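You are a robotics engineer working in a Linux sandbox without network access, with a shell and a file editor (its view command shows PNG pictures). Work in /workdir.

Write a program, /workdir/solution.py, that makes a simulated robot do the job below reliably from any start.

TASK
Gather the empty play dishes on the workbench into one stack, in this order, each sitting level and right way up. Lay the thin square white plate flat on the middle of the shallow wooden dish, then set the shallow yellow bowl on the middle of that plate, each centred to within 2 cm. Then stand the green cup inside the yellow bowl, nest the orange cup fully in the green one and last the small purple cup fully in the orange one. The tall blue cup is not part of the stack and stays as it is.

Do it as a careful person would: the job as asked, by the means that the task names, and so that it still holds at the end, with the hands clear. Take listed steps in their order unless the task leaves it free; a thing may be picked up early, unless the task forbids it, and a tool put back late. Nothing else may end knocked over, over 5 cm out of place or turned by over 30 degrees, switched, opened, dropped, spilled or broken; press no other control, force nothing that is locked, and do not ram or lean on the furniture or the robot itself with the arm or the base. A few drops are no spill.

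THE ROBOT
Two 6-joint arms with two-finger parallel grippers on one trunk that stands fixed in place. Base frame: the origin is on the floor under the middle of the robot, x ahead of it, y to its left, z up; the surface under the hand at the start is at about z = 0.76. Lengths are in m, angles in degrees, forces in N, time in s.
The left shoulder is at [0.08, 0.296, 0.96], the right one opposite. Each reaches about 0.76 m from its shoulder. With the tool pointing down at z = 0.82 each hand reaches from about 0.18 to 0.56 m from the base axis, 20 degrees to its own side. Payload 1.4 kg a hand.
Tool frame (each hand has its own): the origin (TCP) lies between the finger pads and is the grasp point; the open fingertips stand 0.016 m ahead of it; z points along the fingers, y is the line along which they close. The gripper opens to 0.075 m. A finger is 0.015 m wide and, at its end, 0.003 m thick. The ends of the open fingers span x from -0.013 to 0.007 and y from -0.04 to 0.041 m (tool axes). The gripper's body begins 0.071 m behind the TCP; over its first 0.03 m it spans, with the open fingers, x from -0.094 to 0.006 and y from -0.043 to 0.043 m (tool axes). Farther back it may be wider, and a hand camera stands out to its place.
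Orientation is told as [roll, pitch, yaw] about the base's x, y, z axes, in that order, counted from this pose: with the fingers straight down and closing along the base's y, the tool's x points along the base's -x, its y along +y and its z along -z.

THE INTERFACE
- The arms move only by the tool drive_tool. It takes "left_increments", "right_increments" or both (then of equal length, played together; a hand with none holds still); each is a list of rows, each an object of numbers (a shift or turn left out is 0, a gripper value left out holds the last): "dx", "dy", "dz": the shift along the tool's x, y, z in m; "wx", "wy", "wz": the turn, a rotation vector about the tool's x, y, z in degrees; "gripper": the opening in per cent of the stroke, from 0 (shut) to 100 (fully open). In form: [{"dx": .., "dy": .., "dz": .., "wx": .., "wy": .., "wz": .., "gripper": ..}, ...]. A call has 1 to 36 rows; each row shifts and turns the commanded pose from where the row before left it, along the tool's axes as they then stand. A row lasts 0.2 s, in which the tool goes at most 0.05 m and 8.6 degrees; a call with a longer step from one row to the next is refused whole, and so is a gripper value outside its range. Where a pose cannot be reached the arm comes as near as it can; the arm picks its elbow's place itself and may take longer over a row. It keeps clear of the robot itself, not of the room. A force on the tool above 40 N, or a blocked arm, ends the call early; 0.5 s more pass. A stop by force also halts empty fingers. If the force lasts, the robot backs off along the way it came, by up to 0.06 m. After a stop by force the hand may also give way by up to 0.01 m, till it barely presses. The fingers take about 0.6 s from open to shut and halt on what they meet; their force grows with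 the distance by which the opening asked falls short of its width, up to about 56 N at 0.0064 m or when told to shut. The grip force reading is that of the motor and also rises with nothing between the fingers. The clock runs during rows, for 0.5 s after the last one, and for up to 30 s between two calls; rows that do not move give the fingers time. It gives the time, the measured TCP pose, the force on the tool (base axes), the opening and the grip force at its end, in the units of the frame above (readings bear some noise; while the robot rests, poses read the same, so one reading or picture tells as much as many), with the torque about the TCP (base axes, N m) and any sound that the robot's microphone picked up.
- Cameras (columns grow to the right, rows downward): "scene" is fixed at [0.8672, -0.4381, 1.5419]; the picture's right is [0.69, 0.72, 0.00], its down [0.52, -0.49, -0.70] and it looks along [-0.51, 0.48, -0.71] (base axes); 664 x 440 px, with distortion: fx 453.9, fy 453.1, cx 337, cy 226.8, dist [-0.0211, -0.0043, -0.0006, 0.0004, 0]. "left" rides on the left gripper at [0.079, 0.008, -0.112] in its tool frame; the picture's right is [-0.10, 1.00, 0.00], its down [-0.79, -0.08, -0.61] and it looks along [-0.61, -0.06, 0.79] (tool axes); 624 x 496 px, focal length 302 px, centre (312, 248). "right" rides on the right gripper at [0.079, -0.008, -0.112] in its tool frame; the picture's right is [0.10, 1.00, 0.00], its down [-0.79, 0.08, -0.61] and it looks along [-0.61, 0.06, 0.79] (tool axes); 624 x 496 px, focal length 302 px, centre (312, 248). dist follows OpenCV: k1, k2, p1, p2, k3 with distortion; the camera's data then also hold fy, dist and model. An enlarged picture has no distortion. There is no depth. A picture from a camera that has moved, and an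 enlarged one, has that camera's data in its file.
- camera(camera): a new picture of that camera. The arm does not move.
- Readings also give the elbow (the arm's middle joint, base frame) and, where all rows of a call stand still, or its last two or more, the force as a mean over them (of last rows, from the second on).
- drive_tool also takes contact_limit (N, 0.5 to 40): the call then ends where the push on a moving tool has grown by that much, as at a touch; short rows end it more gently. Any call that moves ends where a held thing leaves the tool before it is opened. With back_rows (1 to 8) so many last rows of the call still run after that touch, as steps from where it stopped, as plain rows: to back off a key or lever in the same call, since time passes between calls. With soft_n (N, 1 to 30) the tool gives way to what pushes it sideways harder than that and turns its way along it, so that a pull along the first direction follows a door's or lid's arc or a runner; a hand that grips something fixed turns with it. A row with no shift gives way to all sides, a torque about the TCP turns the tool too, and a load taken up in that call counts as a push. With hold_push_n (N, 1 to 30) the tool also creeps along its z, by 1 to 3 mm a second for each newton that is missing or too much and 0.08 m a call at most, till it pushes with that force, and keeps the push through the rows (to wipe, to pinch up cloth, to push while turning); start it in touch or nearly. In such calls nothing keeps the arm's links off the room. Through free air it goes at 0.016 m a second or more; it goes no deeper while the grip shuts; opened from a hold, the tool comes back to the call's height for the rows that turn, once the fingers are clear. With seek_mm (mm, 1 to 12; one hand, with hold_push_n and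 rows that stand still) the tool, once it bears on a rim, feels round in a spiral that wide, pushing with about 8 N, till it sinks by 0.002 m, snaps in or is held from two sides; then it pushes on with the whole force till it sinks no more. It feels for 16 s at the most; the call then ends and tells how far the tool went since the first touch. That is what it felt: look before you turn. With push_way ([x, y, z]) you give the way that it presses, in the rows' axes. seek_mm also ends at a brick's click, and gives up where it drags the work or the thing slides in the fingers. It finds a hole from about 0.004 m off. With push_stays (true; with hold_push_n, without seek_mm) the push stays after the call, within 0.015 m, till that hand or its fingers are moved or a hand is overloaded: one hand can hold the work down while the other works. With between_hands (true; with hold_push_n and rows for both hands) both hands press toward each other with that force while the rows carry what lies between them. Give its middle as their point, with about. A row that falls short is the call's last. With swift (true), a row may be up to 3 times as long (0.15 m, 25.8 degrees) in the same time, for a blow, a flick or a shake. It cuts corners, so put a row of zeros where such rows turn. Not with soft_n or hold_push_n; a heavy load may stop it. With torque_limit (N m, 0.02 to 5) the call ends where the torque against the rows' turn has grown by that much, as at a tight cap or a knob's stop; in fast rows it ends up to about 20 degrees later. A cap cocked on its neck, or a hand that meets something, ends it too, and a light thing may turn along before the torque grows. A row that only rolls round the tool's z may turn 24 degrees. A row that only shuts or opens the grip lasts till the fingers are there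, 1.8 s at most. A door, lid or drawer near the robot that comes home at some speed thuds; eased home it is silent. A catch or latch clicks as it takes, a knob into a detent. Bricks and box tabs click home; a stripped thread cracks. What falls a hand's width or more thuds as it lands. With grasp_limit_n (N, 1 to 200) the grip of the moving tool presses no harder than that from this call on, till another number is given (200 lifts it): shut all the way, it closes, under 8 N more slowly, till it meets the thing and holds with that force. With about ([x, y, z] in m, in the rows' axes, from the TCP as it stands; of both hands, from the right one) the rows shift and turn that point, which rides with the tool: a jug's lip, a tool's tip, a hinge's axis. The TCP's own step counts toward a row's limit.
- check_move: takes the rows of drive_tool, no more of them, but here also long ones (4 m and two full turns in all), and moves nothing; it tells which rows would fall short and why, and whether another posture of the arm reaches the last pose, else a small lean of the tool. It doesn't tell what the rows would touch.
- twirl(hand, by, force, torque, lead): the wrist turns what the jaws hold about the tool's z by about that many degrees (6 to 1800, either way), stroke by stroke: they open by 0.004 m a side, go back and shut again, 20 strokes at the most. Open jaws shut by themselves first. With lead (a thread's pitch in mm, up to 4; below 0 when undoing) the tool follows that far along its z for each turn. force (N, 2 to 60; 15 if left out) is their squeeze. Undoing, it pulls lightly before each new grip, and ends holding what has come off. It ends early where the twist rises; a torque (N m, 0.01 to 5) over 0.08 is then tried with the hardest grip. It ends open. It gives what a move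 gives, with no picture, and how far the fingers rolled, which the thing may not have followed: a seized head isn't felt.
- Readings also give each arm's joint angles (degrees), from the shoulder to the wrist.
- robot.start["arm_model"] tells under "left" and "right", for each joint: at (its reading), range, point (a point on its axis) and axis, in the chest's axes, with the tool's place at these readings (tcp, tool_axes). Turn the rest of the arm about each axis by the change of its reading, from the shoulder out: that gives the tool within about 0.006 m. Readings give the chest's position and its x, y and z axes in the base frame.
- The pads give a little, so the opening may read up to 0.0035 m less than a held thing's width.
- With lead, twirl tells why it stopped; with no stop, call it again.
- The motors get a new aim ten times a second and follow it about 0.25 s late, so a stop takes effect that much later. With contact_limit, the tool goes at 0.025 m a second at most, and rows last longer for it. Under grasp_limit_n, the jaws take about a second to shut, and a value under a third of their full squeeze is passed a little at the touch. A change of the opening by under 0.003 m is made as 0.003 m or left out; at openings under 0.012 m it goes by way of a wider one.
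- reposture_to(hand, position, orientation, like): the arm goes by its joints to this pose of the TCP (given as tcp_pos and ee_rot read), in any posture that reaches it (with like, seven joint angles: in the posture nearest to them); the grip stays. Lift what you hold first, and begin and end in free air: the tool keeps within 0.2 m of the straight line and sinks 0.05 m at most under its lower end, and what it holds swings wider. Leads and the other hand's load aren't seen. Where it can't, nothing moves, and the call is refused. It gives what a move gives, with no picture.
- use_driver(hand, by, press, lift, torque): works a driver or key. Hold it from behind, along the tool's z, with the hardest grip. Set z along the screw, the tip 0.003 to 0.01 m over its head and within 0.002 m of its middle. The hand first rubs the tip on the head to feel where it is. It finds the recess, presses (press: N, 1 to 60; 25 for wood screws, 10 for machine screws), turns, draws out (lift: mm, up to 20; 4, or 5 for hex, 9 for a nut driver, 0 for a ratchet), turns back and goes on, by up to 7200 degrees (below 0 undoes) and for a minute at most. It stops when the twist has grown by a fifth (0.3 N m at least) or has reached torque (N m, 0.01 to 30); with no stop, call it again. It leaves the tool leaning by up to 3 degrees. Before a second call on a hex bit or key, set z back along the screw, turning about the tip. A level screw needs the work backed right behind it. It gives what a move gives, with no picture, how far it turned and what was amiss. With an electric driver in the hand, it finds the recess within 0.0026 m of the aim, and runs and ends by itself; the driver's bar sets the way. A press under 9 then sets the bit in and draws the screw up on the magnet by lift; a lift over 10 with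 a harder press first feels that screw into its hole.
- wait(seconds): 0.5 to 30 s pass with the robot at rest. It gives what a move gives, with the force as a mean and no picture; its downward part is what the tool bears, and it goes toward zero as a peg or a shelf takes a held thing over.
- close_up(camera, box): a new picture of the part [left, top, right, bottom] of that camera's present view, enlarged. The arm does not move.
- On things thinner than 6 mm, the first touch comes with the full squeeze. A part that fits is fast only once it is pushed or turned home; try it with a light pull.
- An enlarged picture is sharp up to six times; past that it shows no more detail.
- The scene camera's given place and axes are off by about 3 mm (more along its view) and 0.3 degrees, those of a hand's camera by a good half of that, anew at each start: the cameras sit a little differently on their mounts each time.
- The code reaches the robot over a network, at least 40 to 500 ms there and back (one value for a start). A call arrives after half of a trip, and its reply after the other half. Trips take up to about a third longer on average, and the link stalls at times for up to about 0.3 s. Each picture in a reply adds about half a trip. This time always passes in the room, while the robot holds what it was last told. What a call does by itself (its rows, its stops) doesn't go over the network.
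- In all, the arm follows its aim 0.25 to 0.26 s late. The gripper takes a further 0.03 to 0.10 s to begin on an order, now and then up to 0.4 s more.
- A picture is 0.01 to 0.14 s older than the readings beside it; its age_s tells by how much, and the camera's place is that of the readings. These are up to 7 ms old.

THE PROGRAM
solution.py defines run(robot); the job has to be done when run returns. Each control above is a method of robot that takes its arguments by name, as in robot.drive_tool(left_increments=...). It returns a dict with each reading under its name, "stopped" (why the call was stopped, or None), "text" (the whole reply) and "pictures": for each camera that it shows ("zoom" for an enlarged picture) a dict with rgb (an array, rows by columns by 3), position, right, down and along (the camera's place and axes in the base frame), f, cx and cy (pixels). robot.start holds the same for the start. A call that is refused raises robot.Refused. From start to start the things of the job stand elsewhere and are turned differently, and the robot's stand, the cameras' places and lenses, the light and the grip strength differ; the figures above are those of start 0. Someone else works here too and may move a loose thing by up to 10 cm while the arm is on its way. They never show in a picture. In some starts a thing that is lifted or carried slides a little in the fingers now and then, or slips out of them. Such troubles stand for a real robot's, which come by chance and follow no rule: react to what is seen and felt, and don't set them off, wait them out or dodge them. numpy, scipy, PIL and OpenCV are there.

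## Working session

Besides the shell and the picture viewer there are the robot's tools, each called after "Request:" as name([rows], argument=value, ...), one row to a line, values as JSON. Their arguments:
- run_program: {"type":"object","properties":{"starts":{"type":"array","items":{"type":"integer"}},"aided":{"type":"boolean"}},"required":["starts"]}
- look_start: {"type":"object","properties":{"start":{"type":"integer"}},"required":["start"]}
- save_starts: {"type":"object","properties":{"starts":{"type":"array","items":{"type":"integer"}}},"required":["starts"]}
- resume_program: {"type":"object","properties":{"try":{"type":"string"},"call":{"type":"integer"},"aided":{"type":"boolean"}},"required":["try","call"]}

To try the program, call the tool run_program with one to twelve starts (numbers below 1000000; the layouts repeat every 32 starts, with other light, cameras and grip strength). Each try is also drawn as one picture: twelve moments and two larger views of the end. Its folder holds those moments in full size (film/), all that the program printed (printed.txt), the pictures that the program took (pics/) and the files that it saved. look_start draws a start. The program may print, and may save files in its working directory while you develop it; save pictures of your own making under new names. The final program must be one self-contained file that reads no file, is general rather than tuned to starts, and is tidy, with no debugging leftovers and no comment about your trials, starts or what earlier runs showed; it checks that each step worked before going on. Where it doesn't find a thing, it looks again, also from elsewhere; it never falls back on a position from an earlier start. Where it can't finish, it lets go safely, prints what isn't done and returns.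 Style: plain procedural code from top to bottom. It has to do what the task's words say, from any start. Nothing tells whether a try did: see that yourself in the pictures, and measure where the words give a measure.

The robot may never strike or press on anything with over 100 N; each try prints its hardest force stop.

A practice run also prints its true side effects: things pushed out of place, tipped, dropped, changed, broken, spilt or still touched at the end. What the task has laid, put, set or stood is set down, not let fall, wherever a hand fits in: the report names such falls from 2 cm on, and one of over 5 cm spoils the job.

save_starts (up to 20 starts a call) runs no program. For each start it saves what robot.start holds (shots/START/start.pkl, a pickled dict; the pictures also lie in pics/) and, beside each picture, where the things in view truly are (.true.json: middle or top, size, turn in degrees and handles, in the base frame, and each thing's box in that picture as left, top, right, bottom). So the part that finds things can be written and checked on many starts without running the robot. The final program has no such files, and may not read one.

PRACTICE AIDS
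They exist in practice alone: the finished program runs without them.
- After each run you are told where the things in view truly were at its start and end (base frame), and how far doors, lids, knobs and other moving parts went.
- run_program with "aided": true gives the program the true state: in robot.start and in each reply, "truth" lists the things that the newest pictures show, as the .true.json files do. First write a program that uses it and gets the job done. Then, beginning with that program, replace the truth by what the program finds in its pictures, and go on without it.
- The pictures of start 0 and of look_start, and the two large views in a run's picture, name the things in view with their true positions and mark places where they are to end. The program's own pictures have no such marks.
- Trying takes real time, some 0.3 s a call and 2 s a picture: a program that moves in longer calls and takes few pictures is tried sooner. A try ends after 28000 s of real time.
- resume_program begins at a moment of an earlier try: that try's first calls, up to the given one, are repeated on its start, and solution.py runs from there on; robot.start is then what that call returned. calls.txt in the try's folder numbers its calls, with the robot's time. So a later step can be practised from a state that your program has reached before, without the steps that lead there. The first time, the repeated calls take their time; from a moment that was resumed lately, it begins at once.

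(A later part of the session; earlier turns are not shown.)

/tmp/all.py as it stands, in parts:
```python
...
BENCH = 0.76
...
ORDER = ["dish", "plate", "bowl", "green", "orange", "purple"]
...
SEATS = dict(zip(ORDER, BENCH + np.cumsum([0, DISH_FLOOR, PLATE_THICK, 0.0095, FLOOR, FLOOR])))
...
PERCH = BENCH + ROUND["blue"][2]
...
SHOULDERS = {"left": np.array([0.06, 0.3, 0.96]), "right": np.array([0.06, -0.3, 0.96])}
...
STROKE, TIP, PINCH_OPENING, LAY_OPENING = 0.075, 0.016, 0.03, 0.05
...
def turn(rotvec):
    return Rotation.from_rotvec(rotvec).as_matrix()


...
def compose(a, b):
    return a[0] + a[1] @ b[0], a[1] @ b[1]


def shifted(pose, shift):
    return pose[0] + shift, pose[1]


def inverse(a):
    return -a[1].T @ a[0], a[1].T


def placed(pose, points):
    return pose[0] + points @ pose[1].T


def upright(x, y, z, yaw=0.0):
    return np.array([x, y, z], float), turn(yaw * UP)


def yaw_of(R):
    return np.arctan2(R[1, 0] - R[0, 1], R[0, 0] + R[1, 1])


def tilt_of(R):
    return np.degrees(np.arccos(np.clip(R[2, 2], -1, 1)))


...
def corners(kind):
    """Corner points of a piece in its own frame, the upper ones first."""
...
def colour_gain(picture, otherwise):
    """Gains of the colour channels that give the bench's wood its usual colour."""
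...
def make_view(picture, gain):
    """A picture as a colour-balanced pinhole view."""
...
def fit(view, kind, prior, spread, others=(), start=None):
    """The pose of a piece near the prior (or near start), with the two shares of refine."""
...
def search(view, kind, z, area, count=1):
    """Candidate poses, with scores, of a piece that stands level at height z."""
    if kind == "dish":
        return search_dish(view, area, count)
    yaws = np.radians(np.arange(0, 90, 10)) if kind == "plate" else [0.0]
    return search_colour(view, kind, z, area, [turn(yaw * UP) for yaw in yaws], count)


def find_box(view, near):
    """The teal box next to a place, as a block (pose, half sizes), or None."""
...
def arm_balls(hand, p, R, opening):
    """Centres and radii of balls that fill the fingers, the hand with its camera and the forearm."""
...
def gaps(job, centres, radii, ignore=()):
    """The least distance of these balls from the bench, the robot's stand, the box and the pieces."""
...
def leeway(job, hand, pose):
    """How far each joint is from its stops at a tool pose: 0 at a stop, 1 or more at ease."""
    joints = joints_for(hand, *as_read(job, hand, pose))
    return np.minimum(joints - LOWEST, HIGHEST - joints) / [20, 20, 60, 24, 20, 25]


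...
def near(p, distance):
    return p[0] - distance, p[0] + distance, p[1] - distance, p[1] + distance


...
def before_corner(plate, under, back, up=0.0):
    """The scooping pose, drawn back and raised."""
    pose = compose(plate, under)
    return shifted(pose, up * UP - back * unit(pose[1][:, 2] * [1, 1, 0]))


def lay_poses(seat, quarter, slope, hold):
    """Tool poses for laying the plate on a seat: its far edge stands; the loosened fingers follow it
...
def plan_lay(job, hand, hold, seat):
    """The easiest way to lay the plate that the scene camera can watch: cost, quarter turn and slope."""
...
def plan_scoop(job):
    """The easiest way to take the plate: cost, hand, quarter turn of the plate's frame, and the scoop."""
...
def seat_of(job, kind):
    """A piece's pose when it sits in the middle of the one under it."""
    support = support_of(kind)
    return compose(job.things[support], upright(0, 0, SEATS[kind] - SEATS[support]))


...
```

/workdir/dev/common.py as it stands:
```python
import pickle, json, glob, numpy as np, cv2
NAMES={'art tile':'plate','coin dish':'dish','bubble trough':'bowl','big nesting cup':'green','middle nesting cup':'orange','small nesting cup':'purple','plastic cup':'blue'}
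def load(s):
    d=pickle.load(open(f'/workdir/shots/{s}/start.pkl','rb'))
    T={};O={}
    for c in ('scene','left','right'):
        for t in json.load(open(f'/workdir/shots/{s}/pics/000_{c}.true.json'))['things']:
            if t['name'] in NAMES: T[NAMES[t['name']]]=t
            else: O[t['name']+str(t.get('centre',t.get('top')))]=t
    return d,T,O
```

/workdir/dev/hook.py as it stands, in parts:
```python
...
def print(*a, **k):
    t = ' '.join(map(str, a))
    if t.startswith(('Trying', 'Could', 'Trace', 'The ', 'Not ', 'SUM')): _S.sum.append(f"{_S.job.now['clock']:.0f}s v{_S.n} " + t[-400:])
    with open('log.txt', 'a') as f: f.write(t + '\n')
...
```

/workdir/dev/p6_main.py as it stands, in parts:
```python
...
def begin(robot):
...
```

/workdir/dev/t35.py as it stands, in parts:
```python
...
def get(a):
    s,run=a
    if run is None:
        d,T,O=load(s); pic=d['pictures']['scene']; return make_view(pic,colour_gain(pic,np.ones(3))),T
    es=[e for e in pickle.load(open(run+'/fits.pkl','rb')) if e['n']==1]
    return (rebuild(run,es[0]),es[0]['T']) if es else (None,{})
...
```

View /tmp/a.png

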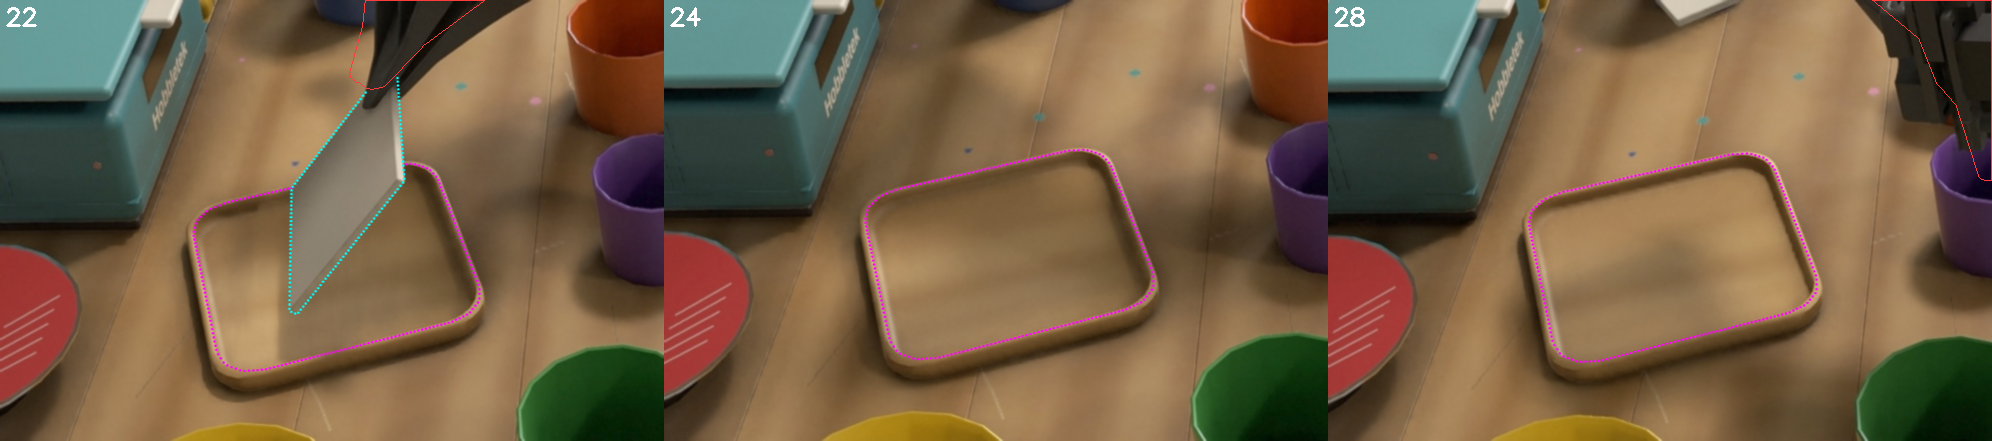

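```bash
cd /workdir; cat dev/t39.py; cat dev/ed.py; ls shots | sort -n | tr '\n' ' '; nproc
```

```text
exec(open('/workdir/dev/t35.py').read().split("def one")[0])
exec(open('p5_steps.py').read()); exec(open('p6_main.py').read())
def scene_view(job,around=None): return job.scene
def one(s):
    d,T,O=load(s); job=begin(SimpleNamespace(start=d)); v=job.scene=make_view(d['pictures']['scene'],job.gain['scene']); notes=[]
    for k in ['plate','dish']+ORDER[2:]:
        if k not in T: notes.append(f'{k} not in view'); return s,notes
        c=np.array(T[k]['centre'])
        if k=='dish':
            L=[p for p,sc in search(v,k,BENCH,AREA,6) if sc>=0.2 and plausible(v,k,p) and gaps(job,np.r_[p[0][:2],BENCH+.08][None],0.0,job.things)>=0.02]
            r=[i for i,p in enumerate(L) if np.linalg.norm(p[0][:2]-c[:2])<0.02]
            if r[:1]!=[0]: notes.append(f'dish rank {r}')
            pose=L[r[0]] if r else None
        else: pose=pick_out(job,v,k)
        e=np.inf if pose is None else np.linalg.norm(pose[0][:2]-c[:2])*1000
        if e>18: notes.append(f'{k} {e:.0f}'); pose=upright(*c[:2],PERCH if k=='plate' else BENCH,np.radians(T[k]['yaw']))
        job.things[k]=pose
        if k=='plate': job.things['blue']=upright(*pose[0][:2],BENCH)
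        if k=='dish':
            job.box=find_box(v,pose[0])
            if job.box is None or job.box[0][0][0]<T['plate']['centre'][0]+0.08: notes.append(f'box {job.box and job.box[0][0]}')
    c=plan_scoop(job)[0]
    if c>40: notes.append(f'scoop {c:.0f}')
    job.things['plate']=seat_of(job,'plate')
    for k in ORDER[2:]:
        job.kind=k; c=plan_pinch(job,k,job.things[k],seat_of(job,k))[0]
        if c>25: notes.append(f'pinch {k} {c:.0f}')
        job.things[k]=seat_of(job,k)
    return s,notes
with Pool(2) as p:
    for s,n in p.imap(one,range(int(sys.argv[1]),int(sys.argv[2]))):
        if n: print(s,n,flush=True)
def sub(f,a,b,n=1):
    s=open(f).read(); assert s.count(a)>=1,(f,a); open(f,'w').write(s.replace(a,b,n))
def func(f,name,new):
    """replace a whole top-level function"""
    import re
    s=open(f).read(); m=re.search(r'^def %s\(.*?(?=^\S|\Z)'%name,s[0:],re.S|re.M)
    a=s.index('def %s('%name); m=re.search(r'\n\n\n(?=\S)',s[a:]); b=a+m.start()+1 if m else len(s)
    open(f,'w').write(s[:a]+new.strip('\n')+'\n'+s[b:] if new else s[:a]+s[b+2:])
0 1 2 3 4 5 6 7 8 9 10 11 12 13 14 15 16 17 18 19 20 21 22 23 24 25 26 27 28 29 30 31 100 101 102 103 104 105 106 107 200 201 202 203 204 205 206 207 208 209 210 211 212 213 214 215 216 217 218 219 220 221 222 223 224 225 226 227 228 229 230 231 232 233 234 235 236 237 238 239 240 241 242 243 244 245 246 247 248 249 250 251 252 253 254 255 256 257 258 259 260 261 262 263 264 265 266 267 268 269 270 271 272 273 274 275 276 277 278 279 280 281 282 283 284 285 286 287 288 289 290 291 2
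```

Request:
save_starts(starts=[302,305,310])

```text
shots/302: start.pkl, pics/000_scene.true.json, pics/000_right.true.json, pics/000_left.true.json
shots/305: start.pkl, pics/000_scene.true.json, pics/000_right.true.json, pics/000_left.true.json
shots/310: start.pkl, pics/000_scene.true.json, pics/000_right.true.json, pics/000_left.true.json
```

```bash
cd /workdir/dev; sed -n '1,/def one/p' t35.py; cat > t42.py <<'E'
# cache the surveyed scene (true places + found box) for the saved starts
exec(open('/workdir/dev/t35.py').read().split("def one")[0])
exec(open('p5_steps.py').read()); exec(open('p6_main.py').read())
import pickle,os
def one(s):
    d,T,O=load(s); job=begin(SimpleNamespace(start=d)); v=make_view(d['pictures']['scene'],job.gain['scene'])
    if any(k not in T for k in ORDER): return s,None
    things={k:upright(*T[k]['centre'][:2],PERCH if k=='plate' else BENCH,np.radians(T[k]['yaw'])) for k in ORDER}
    things['blue']=upright(*things['plate'][0][:2],BENCH)
    return s,dict(things=things,box=find_box(v,things['dish'][0]),eye=job.eye)
with Pool(2) as p: out={s:j for s,j in p.imap(one,sorted(map(int,os.listdir('/workdir/shots')))) if j}
pickle.dump(out,open('/tmp/jobs.pkl','wb')); print(len(out))
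E
time python3 t42.py
```

```text
import sys,pickle,glob,os
from multiprocessing import Pool
exec(open('/workdir/dev/show.py').read().split("if __name__")[0])
exec(open('p3_arm.py').read()); exec(open('p4_look.py').read())
from common import load
cv2.setNumThreads(1)
np.set_printoptions(precision=2,suppress=True,linewidth=200,threshold=100000)
def views():
    L=[(s,None) for s in sorted(map(int,os.listdir('/workdir/shots')))]
    seen=set()
    for run in sorted(glob.glob('/workdir/runs/0[345]*'))[::-1]:
        s=int(run.split('start')[1])
        if s not in seen and os.path.exists(run+'/fits.pkl'): seen.add(s); L.append((1000+s,run))
    return L
def get(a):
    s,run=a
    if run is None:
        d,T,O=load(s); pic=d['pictures']['scene']; return make_view(pic,colour_gain(pic,np.ones(3))),T
    es=[e for e in pickle.load(open(run+'/fits.pkl','rb')) if e['n']==1]
    return (rebuild(run,es[0]),es[0]['T']) if es else (None,{})
def one(a):
135
real	0m5.376s
user	0m8.420s
sys	0m1.457s
```

```bash
cd /workdir/dev; cat > t43.py <<'E'
import sys,pickle,os
os.environ['OMP_NUM_THREADS']=os.environ['OPENBLAS_NUM_THREADS']='1'
from multiprocessing import Pool
for f in ('p1_head','p2_vision','p3_arm','p4_look','p5_steps','p6_main'): exec(open(f'/workdir/dev/{f}.py').read())
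np.set_printoptions(precision=2,suppress=True,linewidth=200)
J=pickle.load(open('/tmp/jobs.pkl','rb'))
def mk(s,bias=np.zeros(3)):
    j=J[s]; job=SimpleNamespace(things={k:shifted(p,bias) for k,p in j['things'].items()},box=j['box'] and (shifted(j['box'][0],bias),j['box'][1]),eye=j['eye'],held=None,kind='plate',tried={k:[] for k in ORDER})
    job.error={h:(np.zeros(3),np.eye(3)) for h in SHOULDERS}; return job
def one(s):
    rng=np.random.default_rng(s); bias=np.r_[rng.normal(0,0.008,2),0]
    job=mk(s,bias); c,hand,q,(under,clamped)=plan_scoop(job)[:4]
    plate=compose(job.things['plate'],upright(0,0,0,q*np.pi/2)); job.things.pop('plate')
    hold=inverse(clamped); seat=seat_of(job,'plate'); plan=plan_lay(job,hand,hold,seat)
    poses=lay_poses(seat,*plan[1:],hold) if not isinstance(plan[1],tuple) else plan[1]
    P=tuple(map(np.array,zip(*poses))); room=leeway(job,hand,P).min(0); gap=gaps(job,*arm_balls(hand,*P,LAY_OPENING),('dish','plate')).min()
    troom=leeway(job,hand,before_corner(plate,under,0)).min()
    fails=stops=tstops=0
    for _ in range(12):
        job.error[hand]=bias+rng.normal(0,0.008,3),turn(np.radians(rng.normal(0,2.7,3)))
        fails+=plan_lay(job,hand,hold,seat)[0]>=300
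        stops+=leeway(job,hand,P).min()<0.04; tstops+=leeway(job,hand,before_corner(plate,under,0)).min()<0.04
    return s,c,plan[0],hand,room,gap,troom,fails,stops,tstops,tilt_of(compose(poses[0],hold)[1])
if __name__=='__main__':
    with Pool(2) as p: R=p.map(one,sorted(J))
    for r in R:
        if r[7] or r[8]>1 or r[9]>1 or r[0]>300: print(r[0],r[0]%32,f'{r[1]:.1f} {r[2]:.1f}',r[3][0],r[4],f'gap {r[5]*1000:.0f} take {r[6]:.2f} slope {r[10]:.0f} fails',*r[7:10])
    print('mean fails, lay stops, take stops',np.mean([r[7:10] for r in R],0)/12*100)
E
time python3 t43.py
```

```text
203 11 6.5 5.4 l [4.39 4.31 0.81 2.56 2.47 0.19] gap 13 take 0.80 slope 61 fails 3 2 0
235 11 5.0 3.3 l [4.59 4.18 0.87 2.65 2.53 0.38] gap 13 take 0.70 slope 61 fails 4 3 0
267 11 5.7 4.4 l [4.43 4.27 0.83 2.58 2.48 0.23] gap 13 take 0.77 slope 61 fails 4 1 0
302 14 16.5 9.1 r [4.69 3.68 1.01 1.1  1.57 2.94] gap 10 take 0.48 slope 40 fails 0 0 0
305 17 11.7 9.8 l [4.44 3.8  1.07 3.41 4.25 2.66] gap 22 take 0.68 slope 61 fails 0 0 0
310 22 4.4 1.3 r [4.25 3.73 1.02 3.32 3.13 1.36] gap 15 take 0.77 slope 54 fails 0 0 0
mean fails, lay stops, take stops [0.68 0.37 0.19]
real	0m56.300s
user	1m50.207s
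sys	0m0.075s
```

```bash
cd /workdir/dev; cat > t44.py <<'E'
exec(open('/workdir/dev/t43.py').read().split("def one")[0])
import glob
def rebuild(run,e):
    pic=dict(e['pic']); pic['rgb']=cv2.imread(f"{run}/v{e['n']:03d}.jpg")[...,::-1].copy()
    v=make_view(pic,e['gain']); v['pos']=e['pos']; v['axes']=e['axes']; return v
for s,err in ((302,([7.6,18.8,-6.2],[1.1,3.8,-0.8])),(305,([1.2,-3.6,-5.3],[-2.8,5.6,-2.2]))):
    run=f'/workdir/runs/056_start{s}'; log=pickle.load(open(run+'/fits.pkl','rb'))
    job=mk(s); print('clean box',job.box[0][0],np.degrees(yaw_of(job.box[0][1])),job.box[1])
    for k in ORDER:
        es=[e for e in log if e['kind']==k and e['by']=='pick_out']; es=es[:[i for i,e in enumerate(es) if e['result'][1]>0.55][0]+1]
        p,R=es[-1]['result'][0]; job.things[k]=upright(*p[:2],job.things[k][0][2],yaw_of(R))
    job.things['blue']=upright(*job.things['plate'][0][:2],BENCH)
    v=rebuild(run,[e for e in log if e['n']==1][0]); job.box=find_box(v,job.things['dish'][0]); print('box',job.box[0][0],np.degrees(yaw_of(job.box[0][1])),job.box[1])
    c,hand,q,(under,clamped)=plan_scoop(job); print(s,c,hand,q)
    hold=inverse(clamped); seat=seat_of(job,'plate'); job.things.pop('plate')
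    for withe in (0,1):
        if withe: job.error[hand]=np.array(err[0])/1000,turn(np.radians(err[1]))
        for quarter in range(4):
            for slope in np.radians([33,40,47,54,61,68]):
                poses=lay_poses(seat,quarter,slope,hold); P=tuple(map(np.array,zip(*poses))); room=leeway(job,hand,P).min(0)
                balls=arm_balls(hand,*P,LAY_OPENING); gap=gaps(job,*balls,('dish','plate'))
                who=min([(gaps(SimpleNamespace(things={k:job.things[k]},box=None),*balls).min(),k) for k in job.things if k!='dish']+[(gaps(SimpleNamespace(things={},box=job.box),*balls).min()-1e-6,'box/bench/stand')])
                if room.min()>-0.3: print(withe,quarter,round(np.degrees(slope)),room,gap*1000,who[1])
E
python3 t44.py
```

```text
clean box [ 0.53 -0.45  0.76] 45.00000000000001 [0.12 0.09 0.09]
box [ 0.53 -0.45  0.76] 45.00008773803712 [0.13 0.09 0.09]
302 26.7096034665064 right 2
0 2 33 [4.32 3.7  0.84 1.58 0.99 3.08] [ -6.88  -9.88 -11.17 -12.46  -7.72  26.04] orange
0 2 40 [4.38 3.99 0.75 1.96 1.2  3.24] [-1.17 -0.86 -0.24 -3.99 -2.11 31.66] orange
0 2 47 [4.44 4.24 0.66 2.28 1.41 3.35] [10.61  9.51  3.03 -0.44 -2.46 35.1 ] orange
0 2 54 [4.52 4.47 0.58 2.56 1.63 3.42] [23.99 22.77 10.24  0.64 -1.68 38.34] orange
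0 2 61 [4.61 4.67 0.51 2.82 1.87 3.46] [37.13 36.16 18.28  3.26  0.73 41.31] orange
0 2 68 [4.71 4.41 0.43 3.06 2.12 3.48] [49.8  49.23 26.03  6.54  3.65 43.88] orange
0 3 33 [ 4.14  3.69 -0.12  0.39  1.5   0.43] [  6.55  12.01  16.86  16.54 -10.37 -14.54] box/bench/stand
0 3 40 [ 4.2   3.43 -0.06  1.56  1.61  0.42] [25.34 28.17 25.94 20.12  8.03  8.8 ] box/bench/stand
0 3 47 [4.26 3.43 0.03 2.34 1.71 0.42] [28.81 31.25 30.66 20.56 22.33 24.71] box/bench/stand
0 3 54 [4.31 3.55 0.12 2.96 1.8  0.43] [32.52 35.41 33.46 20.98 22.6  24.97] box/bench/stand
0 3 61 [4.36 3.73 0.22 2.91 1.88 0.46] [37.45 40.71 35.85 21.37 22.92 25.08] box/bench/stand
0 3 68 [4.4  3.94 0.31 2.58 1.95 0.49] [43.94 42.43 38.32 21.72 23.28 25.03] box/bench/stand
1 2 33 [4.38 3.93 0.69 1.97 0.84 3.23] [ -6.88  -9.88 -11.17 -12.46  -7.72  26.04] orange
1 2 40 [4.43 4.21 0.6  2.36 1.06 3.42] [-1.17 -0.86 -0.24 -3.99 -2.11 31.66] orange
1 2 47 [4.5  4.47 0.53 2.68 1.28 3.54] [10.61  9.51  3.03 -0.44 -2.46 35.1 ] orange
1 2 54 [4.59 4.69 0.45 2.95 1.53 3.62] [23.99 22.77 10.24  0.64 -1.68 38.34] orange
1 2 61 [4.68 4.47 0.38 3.09 1.78 3.66] [37.13 36.16 18.28  3.26  0.73 41.31] orange
1 2 68 [4.8  4.15 0.32 2.88 2.06 3.67] [49.8  49.23 26.03  6.54  3.65 43.88] orange
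1 3 33 [ 3.66  3.76 -0.08  0.88  1.1  -0.12] [  6.55  12.01  16.86  16.54 -10.37 -14.54] box/bench/stand
1 3 40 [ 3.75  3.55 -0.02  1.83  1.27 -0.14] [25.34 28.17 25.94 20.12  8.03  8.8 ] box/bench/stand
1 3 47 [ 3.84  3.53  0.06  2.58  1.43 -0.11] [28.81 31.25 30.66 20.56 22.33 24.71] box/bench/stand
1 3 54 [ 3.92  3.62  0.15  2.99  1.57 -0.07] [32.52 35.41 33.46 20.98 22.6  24.97] box/bench/stand
1 3 61 [ 4.    3.76  0.23  2.66  1.71 -0.01] [37.45 40.71 35.85 21.37 22.92 25.08] box/bench/stand
1 3 68 [4.07 3.95 0.33 2.36 1.83 0.05] [43.94 42.43 38.32 21.72 23.28 25.03] box/bench/stand
clean box [ 0.69 -0.08  0.76] 89.99999999999999 [0.13 0.1  0.09]
box [ 0.7  -0.08  0.76] 5.710594654083251 [0.1  0.14 0.09]
305 4.9599881826086 right 1
0 0 33 [3.67 3.72 0.75 2.25 2.13 0.5 ] [ -7.19  -1.83  -0.97  -2.18 -14.    26.72] purple
0 0 40 [3.7  3.8  0.85 2.87 2.23 0.44] [ 7.02  8.93  8.67  2.88 -9.3  29.37] purple
0 0 47 [3.74 3.79 0.96 3.4  2.33 0.4 ] [23.88 24.88 17.57  7.47 -2.76 31.97] purple
0 0 54 [3.77 3.71 1.08 2.86 2.43 0.38] [40.68 39.2  25.1  11.   -1.26 34.43] purple
0 0 61 [3.8  3.56 0.88 2.23 2.53 0.38] [51.89 48.89 31.14 13.4   1.57 36.03] purple
0 0 68 [3.83 3.21 0.6  1.55 2.63 0.38] [57.55 52.02 35.61 14.63  4.79 35.92] purple
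0 1 33 [5.44 2.77 0.68 2.28 1.39 4.04] [ -9.2   -6.86  -4.79  -4.93 -14.    13.72] box/bench/stand
0 1 40 [5.36 2.92 0.7  2.24 1.72 4.16] [ -2.83  -2.53  -2.29  -3.   -14.    23.35] box/bench/stand
0 1 47 [5.26 3.06 0.73 2.24 2.06 4.25] [15.97 14.42  6.5  -0.   -7.72 32.7 ] box/bench/stand
0 1 54 [5.13 3.18 0.76 2.25 2.4  4.3 ] [33.03 32.68 19.6   7.41  2.58 37.65] box/bench/stand
0 1 61 [4.99 3.29 0.78 2.28 2.74 4.34] [47.16 46.62 32.22 15.79 11.77 40.84] box/bench/stand
0 1 68 [4.83 3.38 0.81 2.31 3.09 4.37] [59.8  59.97 39.61 18.63 17.58 43.97] box/bench/stand
1 0 33 [3.66 3.63 0.67 1.62 2.15 0.66] [ -7.19  -1.83  -0.97  -2.18 -14.    26.72] purple
1 0 40 [3.68 3.77 0.75 2.27 2.22 0.59] [ 7.02  8.93  8.67  2.88 -9.3  29.37] purple
1 0 47 [3.71 3.84 0.85 2.88 2.3  0.54] [23.88 24.88 17.57  7.47 -2.76 31.97] purple
1 0 54 [3.74 3.82 0.96 3.39 2.39 0.5 ] [40.68 39.2  25.1  11.   -1.26 34.43] purple
1 0 61 [3.77 3.73 1.04 2.78 2.47 0.48] [51.89 48.89 31.14 13.4   1.57 36.03] purple
1 0 68 [3.79 3.52 0.81 2.12 2.56 0.47] [57.55 52.02 35.61 14.63  4.79 35.92] purple
1 1 33 [5.43 2.86 0.75 2.54 1.25 4.11] [ -9.2   -6.86  -4.79  -4.93 -14.    13.72] box/bench/stand
1 1 40 [5.35 3.03 0.79 2.54 1.59 4.23] [ -2.83  -2.53  -2.29  -3.   -14.    23.35] box/bench/stand
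1 1 47 [5.26 3.19 0.83 2.57 1.93 4.32] [15.97 14.42  6.5  -0.   -7.72 32.7 ] box/bench/stand
1 1 54 [5.13 3.33 0.87 2.6  2.28 4.37] [33.03 32.68 19.6   7.41  2.58 37.65] box/bench/stand
1 1 61 [4.98 3.46 0.91 2.65 2.63 4.41] [47.16 46.62 32.22 15.79 11.77 40.84] box/bench/stand
1 1 68 [4.82 3.56 0.94 2.7  2.99 4.44] [59.8  59.97 39.61 18.63 17.58 43.97] box/bench/stand
```

```bash
cd /workdir; ls runs/055_start310/pics | grep -v json | tr '\n' ' ' | cut -c1-900; python3 - <<'E'
import cv2,glob,numpy as np
z=sorted(glob.glob('/workdir/runs/055_start310/pics/*zoom*.png'))
print(len(z))
ims=[cv2.putText(cv2.imread(f),f.split('/')[-1][:3],(5,25),0,0.8,(255,255,255),2) for f in z[8:14]]
cv2.imwrite('/tmp/a.png',np.vstack([np.hstack(ims[:3]),np.hstack(ims[3:6])]))
E
```

```text
000_left.png 000_right.png 000_scene.png 004_scene.png 005_zoom.png 006_zoom.png 007_zoom.png 008_zoom.png 009_zoom.png 010_zoom.png 011_zoom.png 012_zoom.png 013_zoom.png 016_right.png 018_right.png 021_right.png 024_right.png 030_zoom.png 032_zoom.png 039_zoom.png 058_scene.png 059_zoom.png 062_left.png 065_left.png 069_left.png 075_left.png 078_left.png 080_left.png 082_left.png 106_scene.png 107_zoom.png 108_zoom.png 111_left.png 114_left.png 116_left.png 120_left.png 122_left.png 125_left.png 131_left.png 137_left.png 140_left.png 152_scene.png 153_zoom.png 157_right.png 159_right.png 162_right.png 167_right.png 169_right.png 172_right.png 183_scene.png 184_zoom.png 187_right.png 190_right.png 193_right.png 200_right.png 204_right.png 206_right.png 215_scene.png 216_zoom.png 219_right.png 221_right.png 224_right.png 228_right.png 230_right.png 232_right.png 234_right.png 240_right.p
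20
```

View /tmp/a.png

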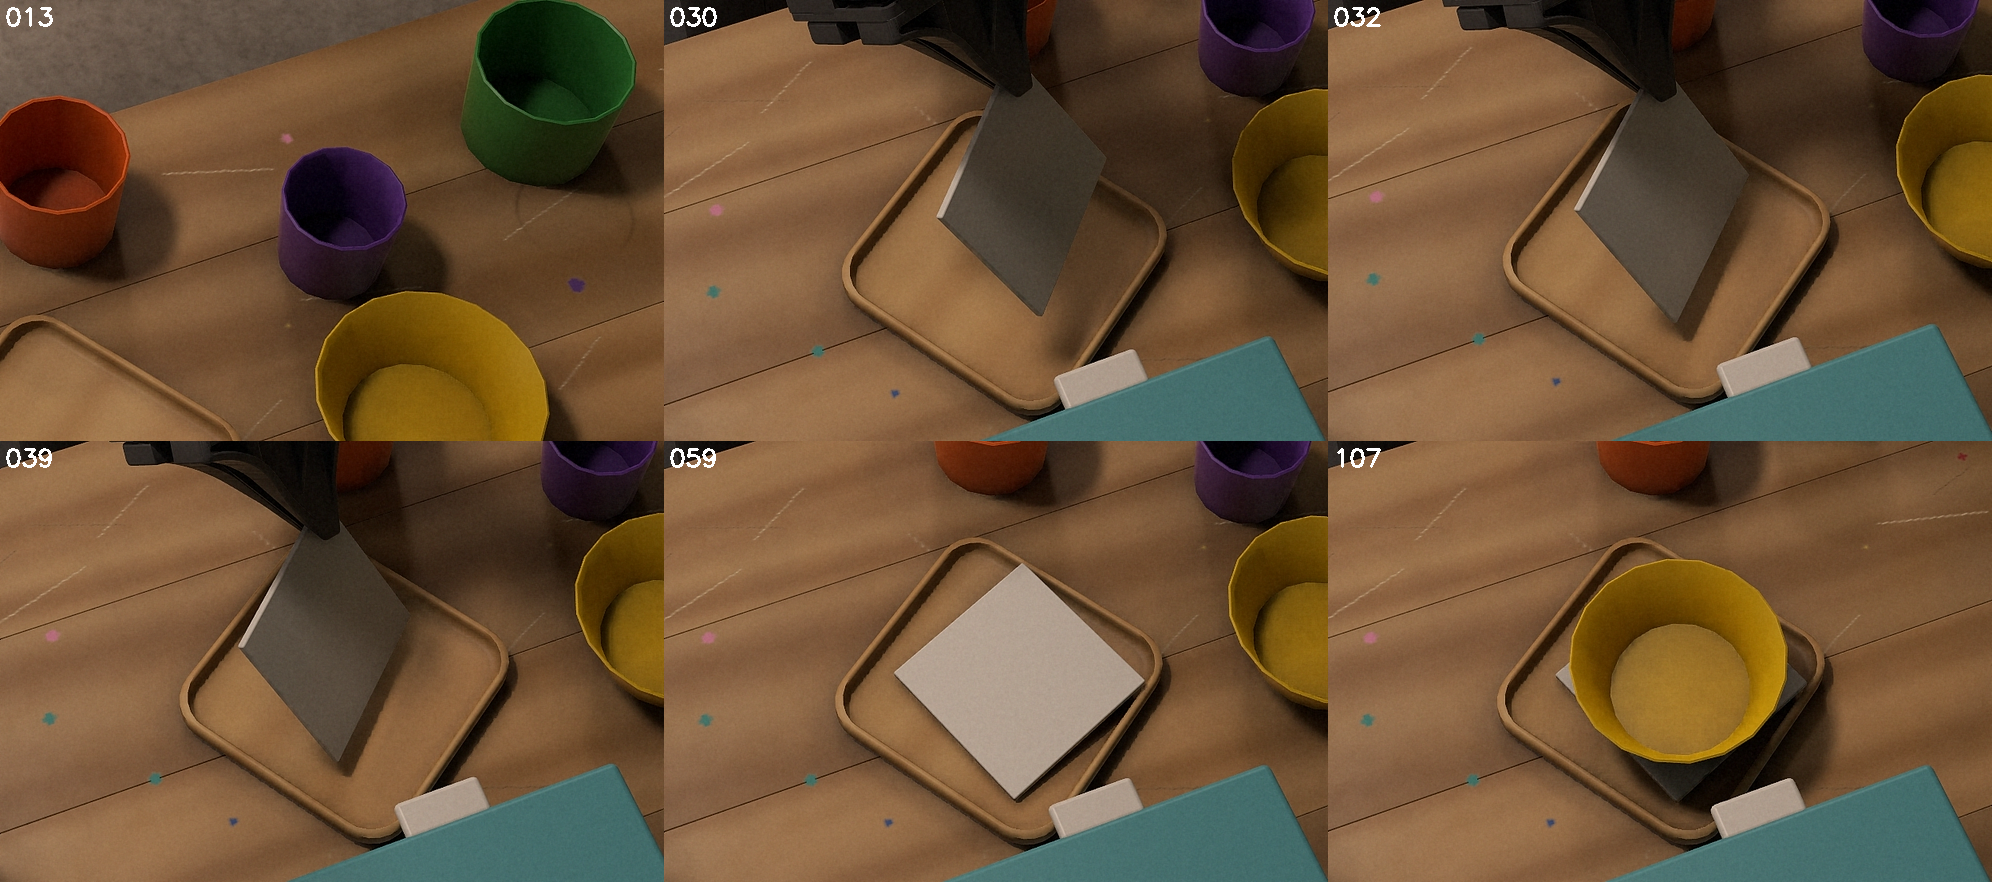

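```bash
cd /workdir/dev; cat > t45.py <<'E'
exec(open('/workdir/dev/t35.py').read().split("def views")[0])
import json
def test(v,dish,plate,name,true=''):
    seat=np.r_[plate[0][:2],SEATS['plate']],plate[1]
    lv,a0,_=fit(v,'plate',seat,(0.005,0.0005,0.3,5))
    out=f'{name} level a {a0:.2f} reach {abs(placed(compose(inverse(dish),lv),corners("plate"))[:,:2]).max()*1000:.1f} {true}'
    for sp in ((0.01,0.002,4,10),(0.01,0.001,6,10)):
        p,a,s=fit(v,'plate',lv,sp); out+=f' | a {a:.2f} tilt {tilt_of(p[1]):.1f} z {(p[0][2]-SEATS["plate"])*1000:.1f} reach {abs(placed(compose(inverse(dish),p),corners("plate"))[:,:2]).max()*1000:.1f}'
    print(out)
f='/workdir/runs/055_start310/pics/059_zoom'; pic=json.load(open(f+'.json')); pic['rgb']=cv2.imread(f+'.png')[...,::-1].copy()
pic={k:(np.array(x) if isinstance(x,list) else x) for k,x in pic.items()}; print(pic.keys())
pic.setdefault('f',pic.get('fx'))
v=make_view(pic,colour_gain(pic,np.ones(3)))
dish=fit(v,'dish',search(v,'dish',BENCH,near([0.567,-0.017],0.03))[0][0],(0.005,0.0005,0.3,5))[0]
test(v,dish,search(v,'plate',SEATS['plate'],near([0.567,-0.017],0.03))[0][0],'310 on rim')
seen=[]
for run in sorted(glob.glob('/workdir/runs/05[0146]*')):
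    log=pickle.load(open(run+'/fits.pkl','rb'))
    seen+=[e['result'][2] for e in log if e['by']=='watch_plate' and e['kind']=='dish']
    es=[e for e in log if e['by']=='still_there' and e['kind']=='plate' and e['prior'][0][2]<0.8 and e['result'][2]>0.9]
    if not es: continue
    n=es[0]['n']; e=max([x for x in es if x['n']==n],key=lambda e:e['result'][1]); ds=[x for x in log if x['n']==n and x['kind']=='dish']
    if not ds: continue
    d=max(ds,key=lambda e:e['result'][1])['result'][0]; T=e['T']
    tr=abs(placed(compose(inverse(upright(*T['dish']['centre'],np.radians(T['dish']['yaw']))),upright(*T['plate']['centre'],np.radians(T['plate']['yaw']))),corners('plate'))[:,:2]).max()
    test(rebuild(run,e),d,e['result'][0],run[-3:],f'true {tr*1000:.1f}')
print('least seen',min(seen))
E
python3 t45.py
```

```text
dict_keys(['position', 'right', 'down', 'along', 'f', 'cx', 'cy', 'age_s', 'rgb'])
310 on rim level a 0.65 reach 61.9  | a 1.00 tilt 4.9 z -0.7 reach 63.3 | a 1.00 tilt 5.0 z -0.2 reach 63.1
208 level a 0.98 reach 55.0 true 54.9 | a 1.00 tilt 0.0 z -2.3 reach 54.9 | a 0.99 tilt 0.2 z -0.9 reach 55.0
209 level a 0.98 reach 54.1 true 54.0 | a 1.00 tilt 0.7 z -1.7 reach 53.9 | a 0.99 tilt 0.8 z -0.6 reach 54.1
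210 level a 0.98 reach 53.1 true 52.5 | a 1.00 tilt 0.2 z -1.7 reach 51.7 | a 0.99 tilt 0.4 z -0.6 reach 52.8
212 level a 1.00 reach 55.8 true 56.5 | a 1.00 tilt 0.5 z -0.1 reach 55.7 | a 1.00 tilt 0.5 z -0.0 reach 55.7
213 level a 0.73 reach 60.0 true 59.6 | a 0.93 tilt 2.3 z -1.4 reach 59.3 | a 0.90 tilt 2.5 z -0.4 reach 59.9
214 level a 1.00 reach 59.6 true 58.8 | a 1.00 tilt 1.5 z -0.5 reach 60.8 | a 1.00 tilt 1.5 z -0.1 reach 60.6
215 level a 0.94 reach 57.4 true 57.5 | a 0.97 tilt 0.9 z -2.1 reach 57.5 | a 0.94 tilt 1.2 z -0.6 reach 57.3
216 level a 0.86 reach 60.6 true 60.1 | a 0.94 tilt 3.4 z -2.4 reach 60.5 | a 0.89 tilt 1.3 z -0.7 reach 60.8
217 level a 0.92 reach 57.8 true 57.4 | a 0.96 tilt 1.3 z -1.7 reach 57.7 | a 0.94 tilt 1.4 z -0.6 reach 57.9
218 level a 0.93 reach 55.3 true 55.4 | a 0.97 tilt 1.2 z -1.5 reach 54.4 | a 0.96 tilt 1.3 z -0.5 reach 55.0
219 level a 1.00 reach 56.3 true 56.0 | a 1.00 tilt 0.2 z 0.1 reach 56.4 | a 1.00 tilt 0.2 z 0.0 reach 56.3
210 level a 0.98 reach 53.3 true 52.5 | a 0.99 tilt 0.3 z -1.7 reach 51.8 | a 0.98 tilt 0.4 z -0.6 reach 52.9
211 level a 1.00 reach 57.1 true 57.1 | a 1.00 tilt 2.6 z -1.1 reach 55.9 | a 1.00 tilt 0.4 z -0.4 reach 57.0
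220 level a 0.99 reach 56.7 true 55.5 | a 1.00 tilt 0.3 z -1.3 reach 56.0 | a 1.00 tilt 0.4 z -0.5 reach 56.5
222 level a 1.00 reach 58.5 true 58.9 | a 1.00 tilt 0.3 z -0.8 reach 58.3 | a 1.00 tilt 0.3 z -0.3 reach 58.4
223 level a 1.00 reach 55.7 true 55.8 | a 1.00 tilt 0.4 z -0.8 reach 55.4 | a 1.00 tilt 0.5 z -0.3 reach 55.7
225 level a 0.97 reach 59.4 true 59.2 | a 0.99 tilt 0.7 z -2.0 reach 59.6 | a 0.98 tilt 0.9 z -0.7 reach 59.5
226 level a 0.97 reach 60.3 true 60.0 | a 0.98 tilt 1.5 z -1.3 reach 60.4 | a 0.98 tilt 1.5 z -0.4 reach 60.5
227 level a 0.97 reach 48.3 true 48.3 | a 0.99 tilt 0.6 z -1.8 reach 49.0 | a 0.98 tilt 0.8 z -0.6 reach 48.4
228 level a 0.99 reach 47.8 true 47.5 | a 1.00 tilt 0.3 z -1.4 reach 48.5 | a 0.99 tilt 0.4 z -0.5 reach 47.8
230 level a 0.98 reach 61.0 true 61.0 | a 0.99 tilt 0.3 z -1.8 reach 61.3 | a 0.98 tilt 0.5 z -0.6 reach 61.0
239 level a 0.98 reach 60.0 true 58.3 | a 0.98 tilt 0.2 z -0.3 reach 59.8 | a 0.98 tilt 0.2 z -0.1 reach 60.0
224 level a 1.00 reach 54.9 true 55.5 | a 1.00 tilt 0.3 z -0.9 reach 54.1 | a 1.00 tilt 0.3 z -0.3 reach 54.6
231 level a 1.00 reach 54.5 true 55.1 | a 1.00 tilt 0.5 z -0.5 reach 54.6 | a 1.00 tilt 0.5 z -0.2 reach 54.5
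232 level a 1.00 reach 56.8 true 56.4 | a 1.00 tilt 0.3 z -0.8 reach 56.7 | a 1.00 tilt 0.3 z -0.3 reach 56.8
233 level a 0.79 reach 57.6 true 57.8 | a 0.90 tilt 1.2 z -1.9 reach 56.2 | a 0.89 tilt 1.4 z -0.6 reach 57.2
235 level a 1.00 reach 53.8 true 54.7 | a 1.00 tilt 0.2 z -0.9 reach 53.1 | a 1.00 tilt 0.2 z -0.3 reach 53.6
248 level a 0.98 reach 56.0 true 54.8 | a 0.99 tilt 1.0 z 1.6 reach 56.5 | a 0.99 tilt 1.1 z 0.6 reach 56.1
252 level a 1.00 reach 52.4 true 51.8 | a 1.00 tilt 0.4 z -1.1 reach 51.9 | a 1.00 tilt 0.5 z -0.4 reach 52.2
253 level a 1.00 reach 59.2 true 58.0 | a 1.00 tilt 0.3 z 0.2 reach 59.1 | a 1.00 tilt 0.3 z 0.1 reach 59.1
254 level a 0.97 reach 59.1 true 58.9 | a 0.99 tilt 0.3 z -2.1 reach 59.4 | a 0.98 tilt 0.4 z -0.7 reach 59.2
261 level a 0.88 reach 59.3 true 59.4 | a 0.95 tilt 1.0 z -2.2 reach 57.0 | a 0.90 tilt 1.2 z -0.6 reach 59.1
310 level a 0.94 reach 59.9 true 59.5 | a 0.99 tilt 1.1 z -1.6 reach 60.0 | a 0.98 tilt 1.3 z -0.5 reach 59.9
least seen 0.35148514851485146
```

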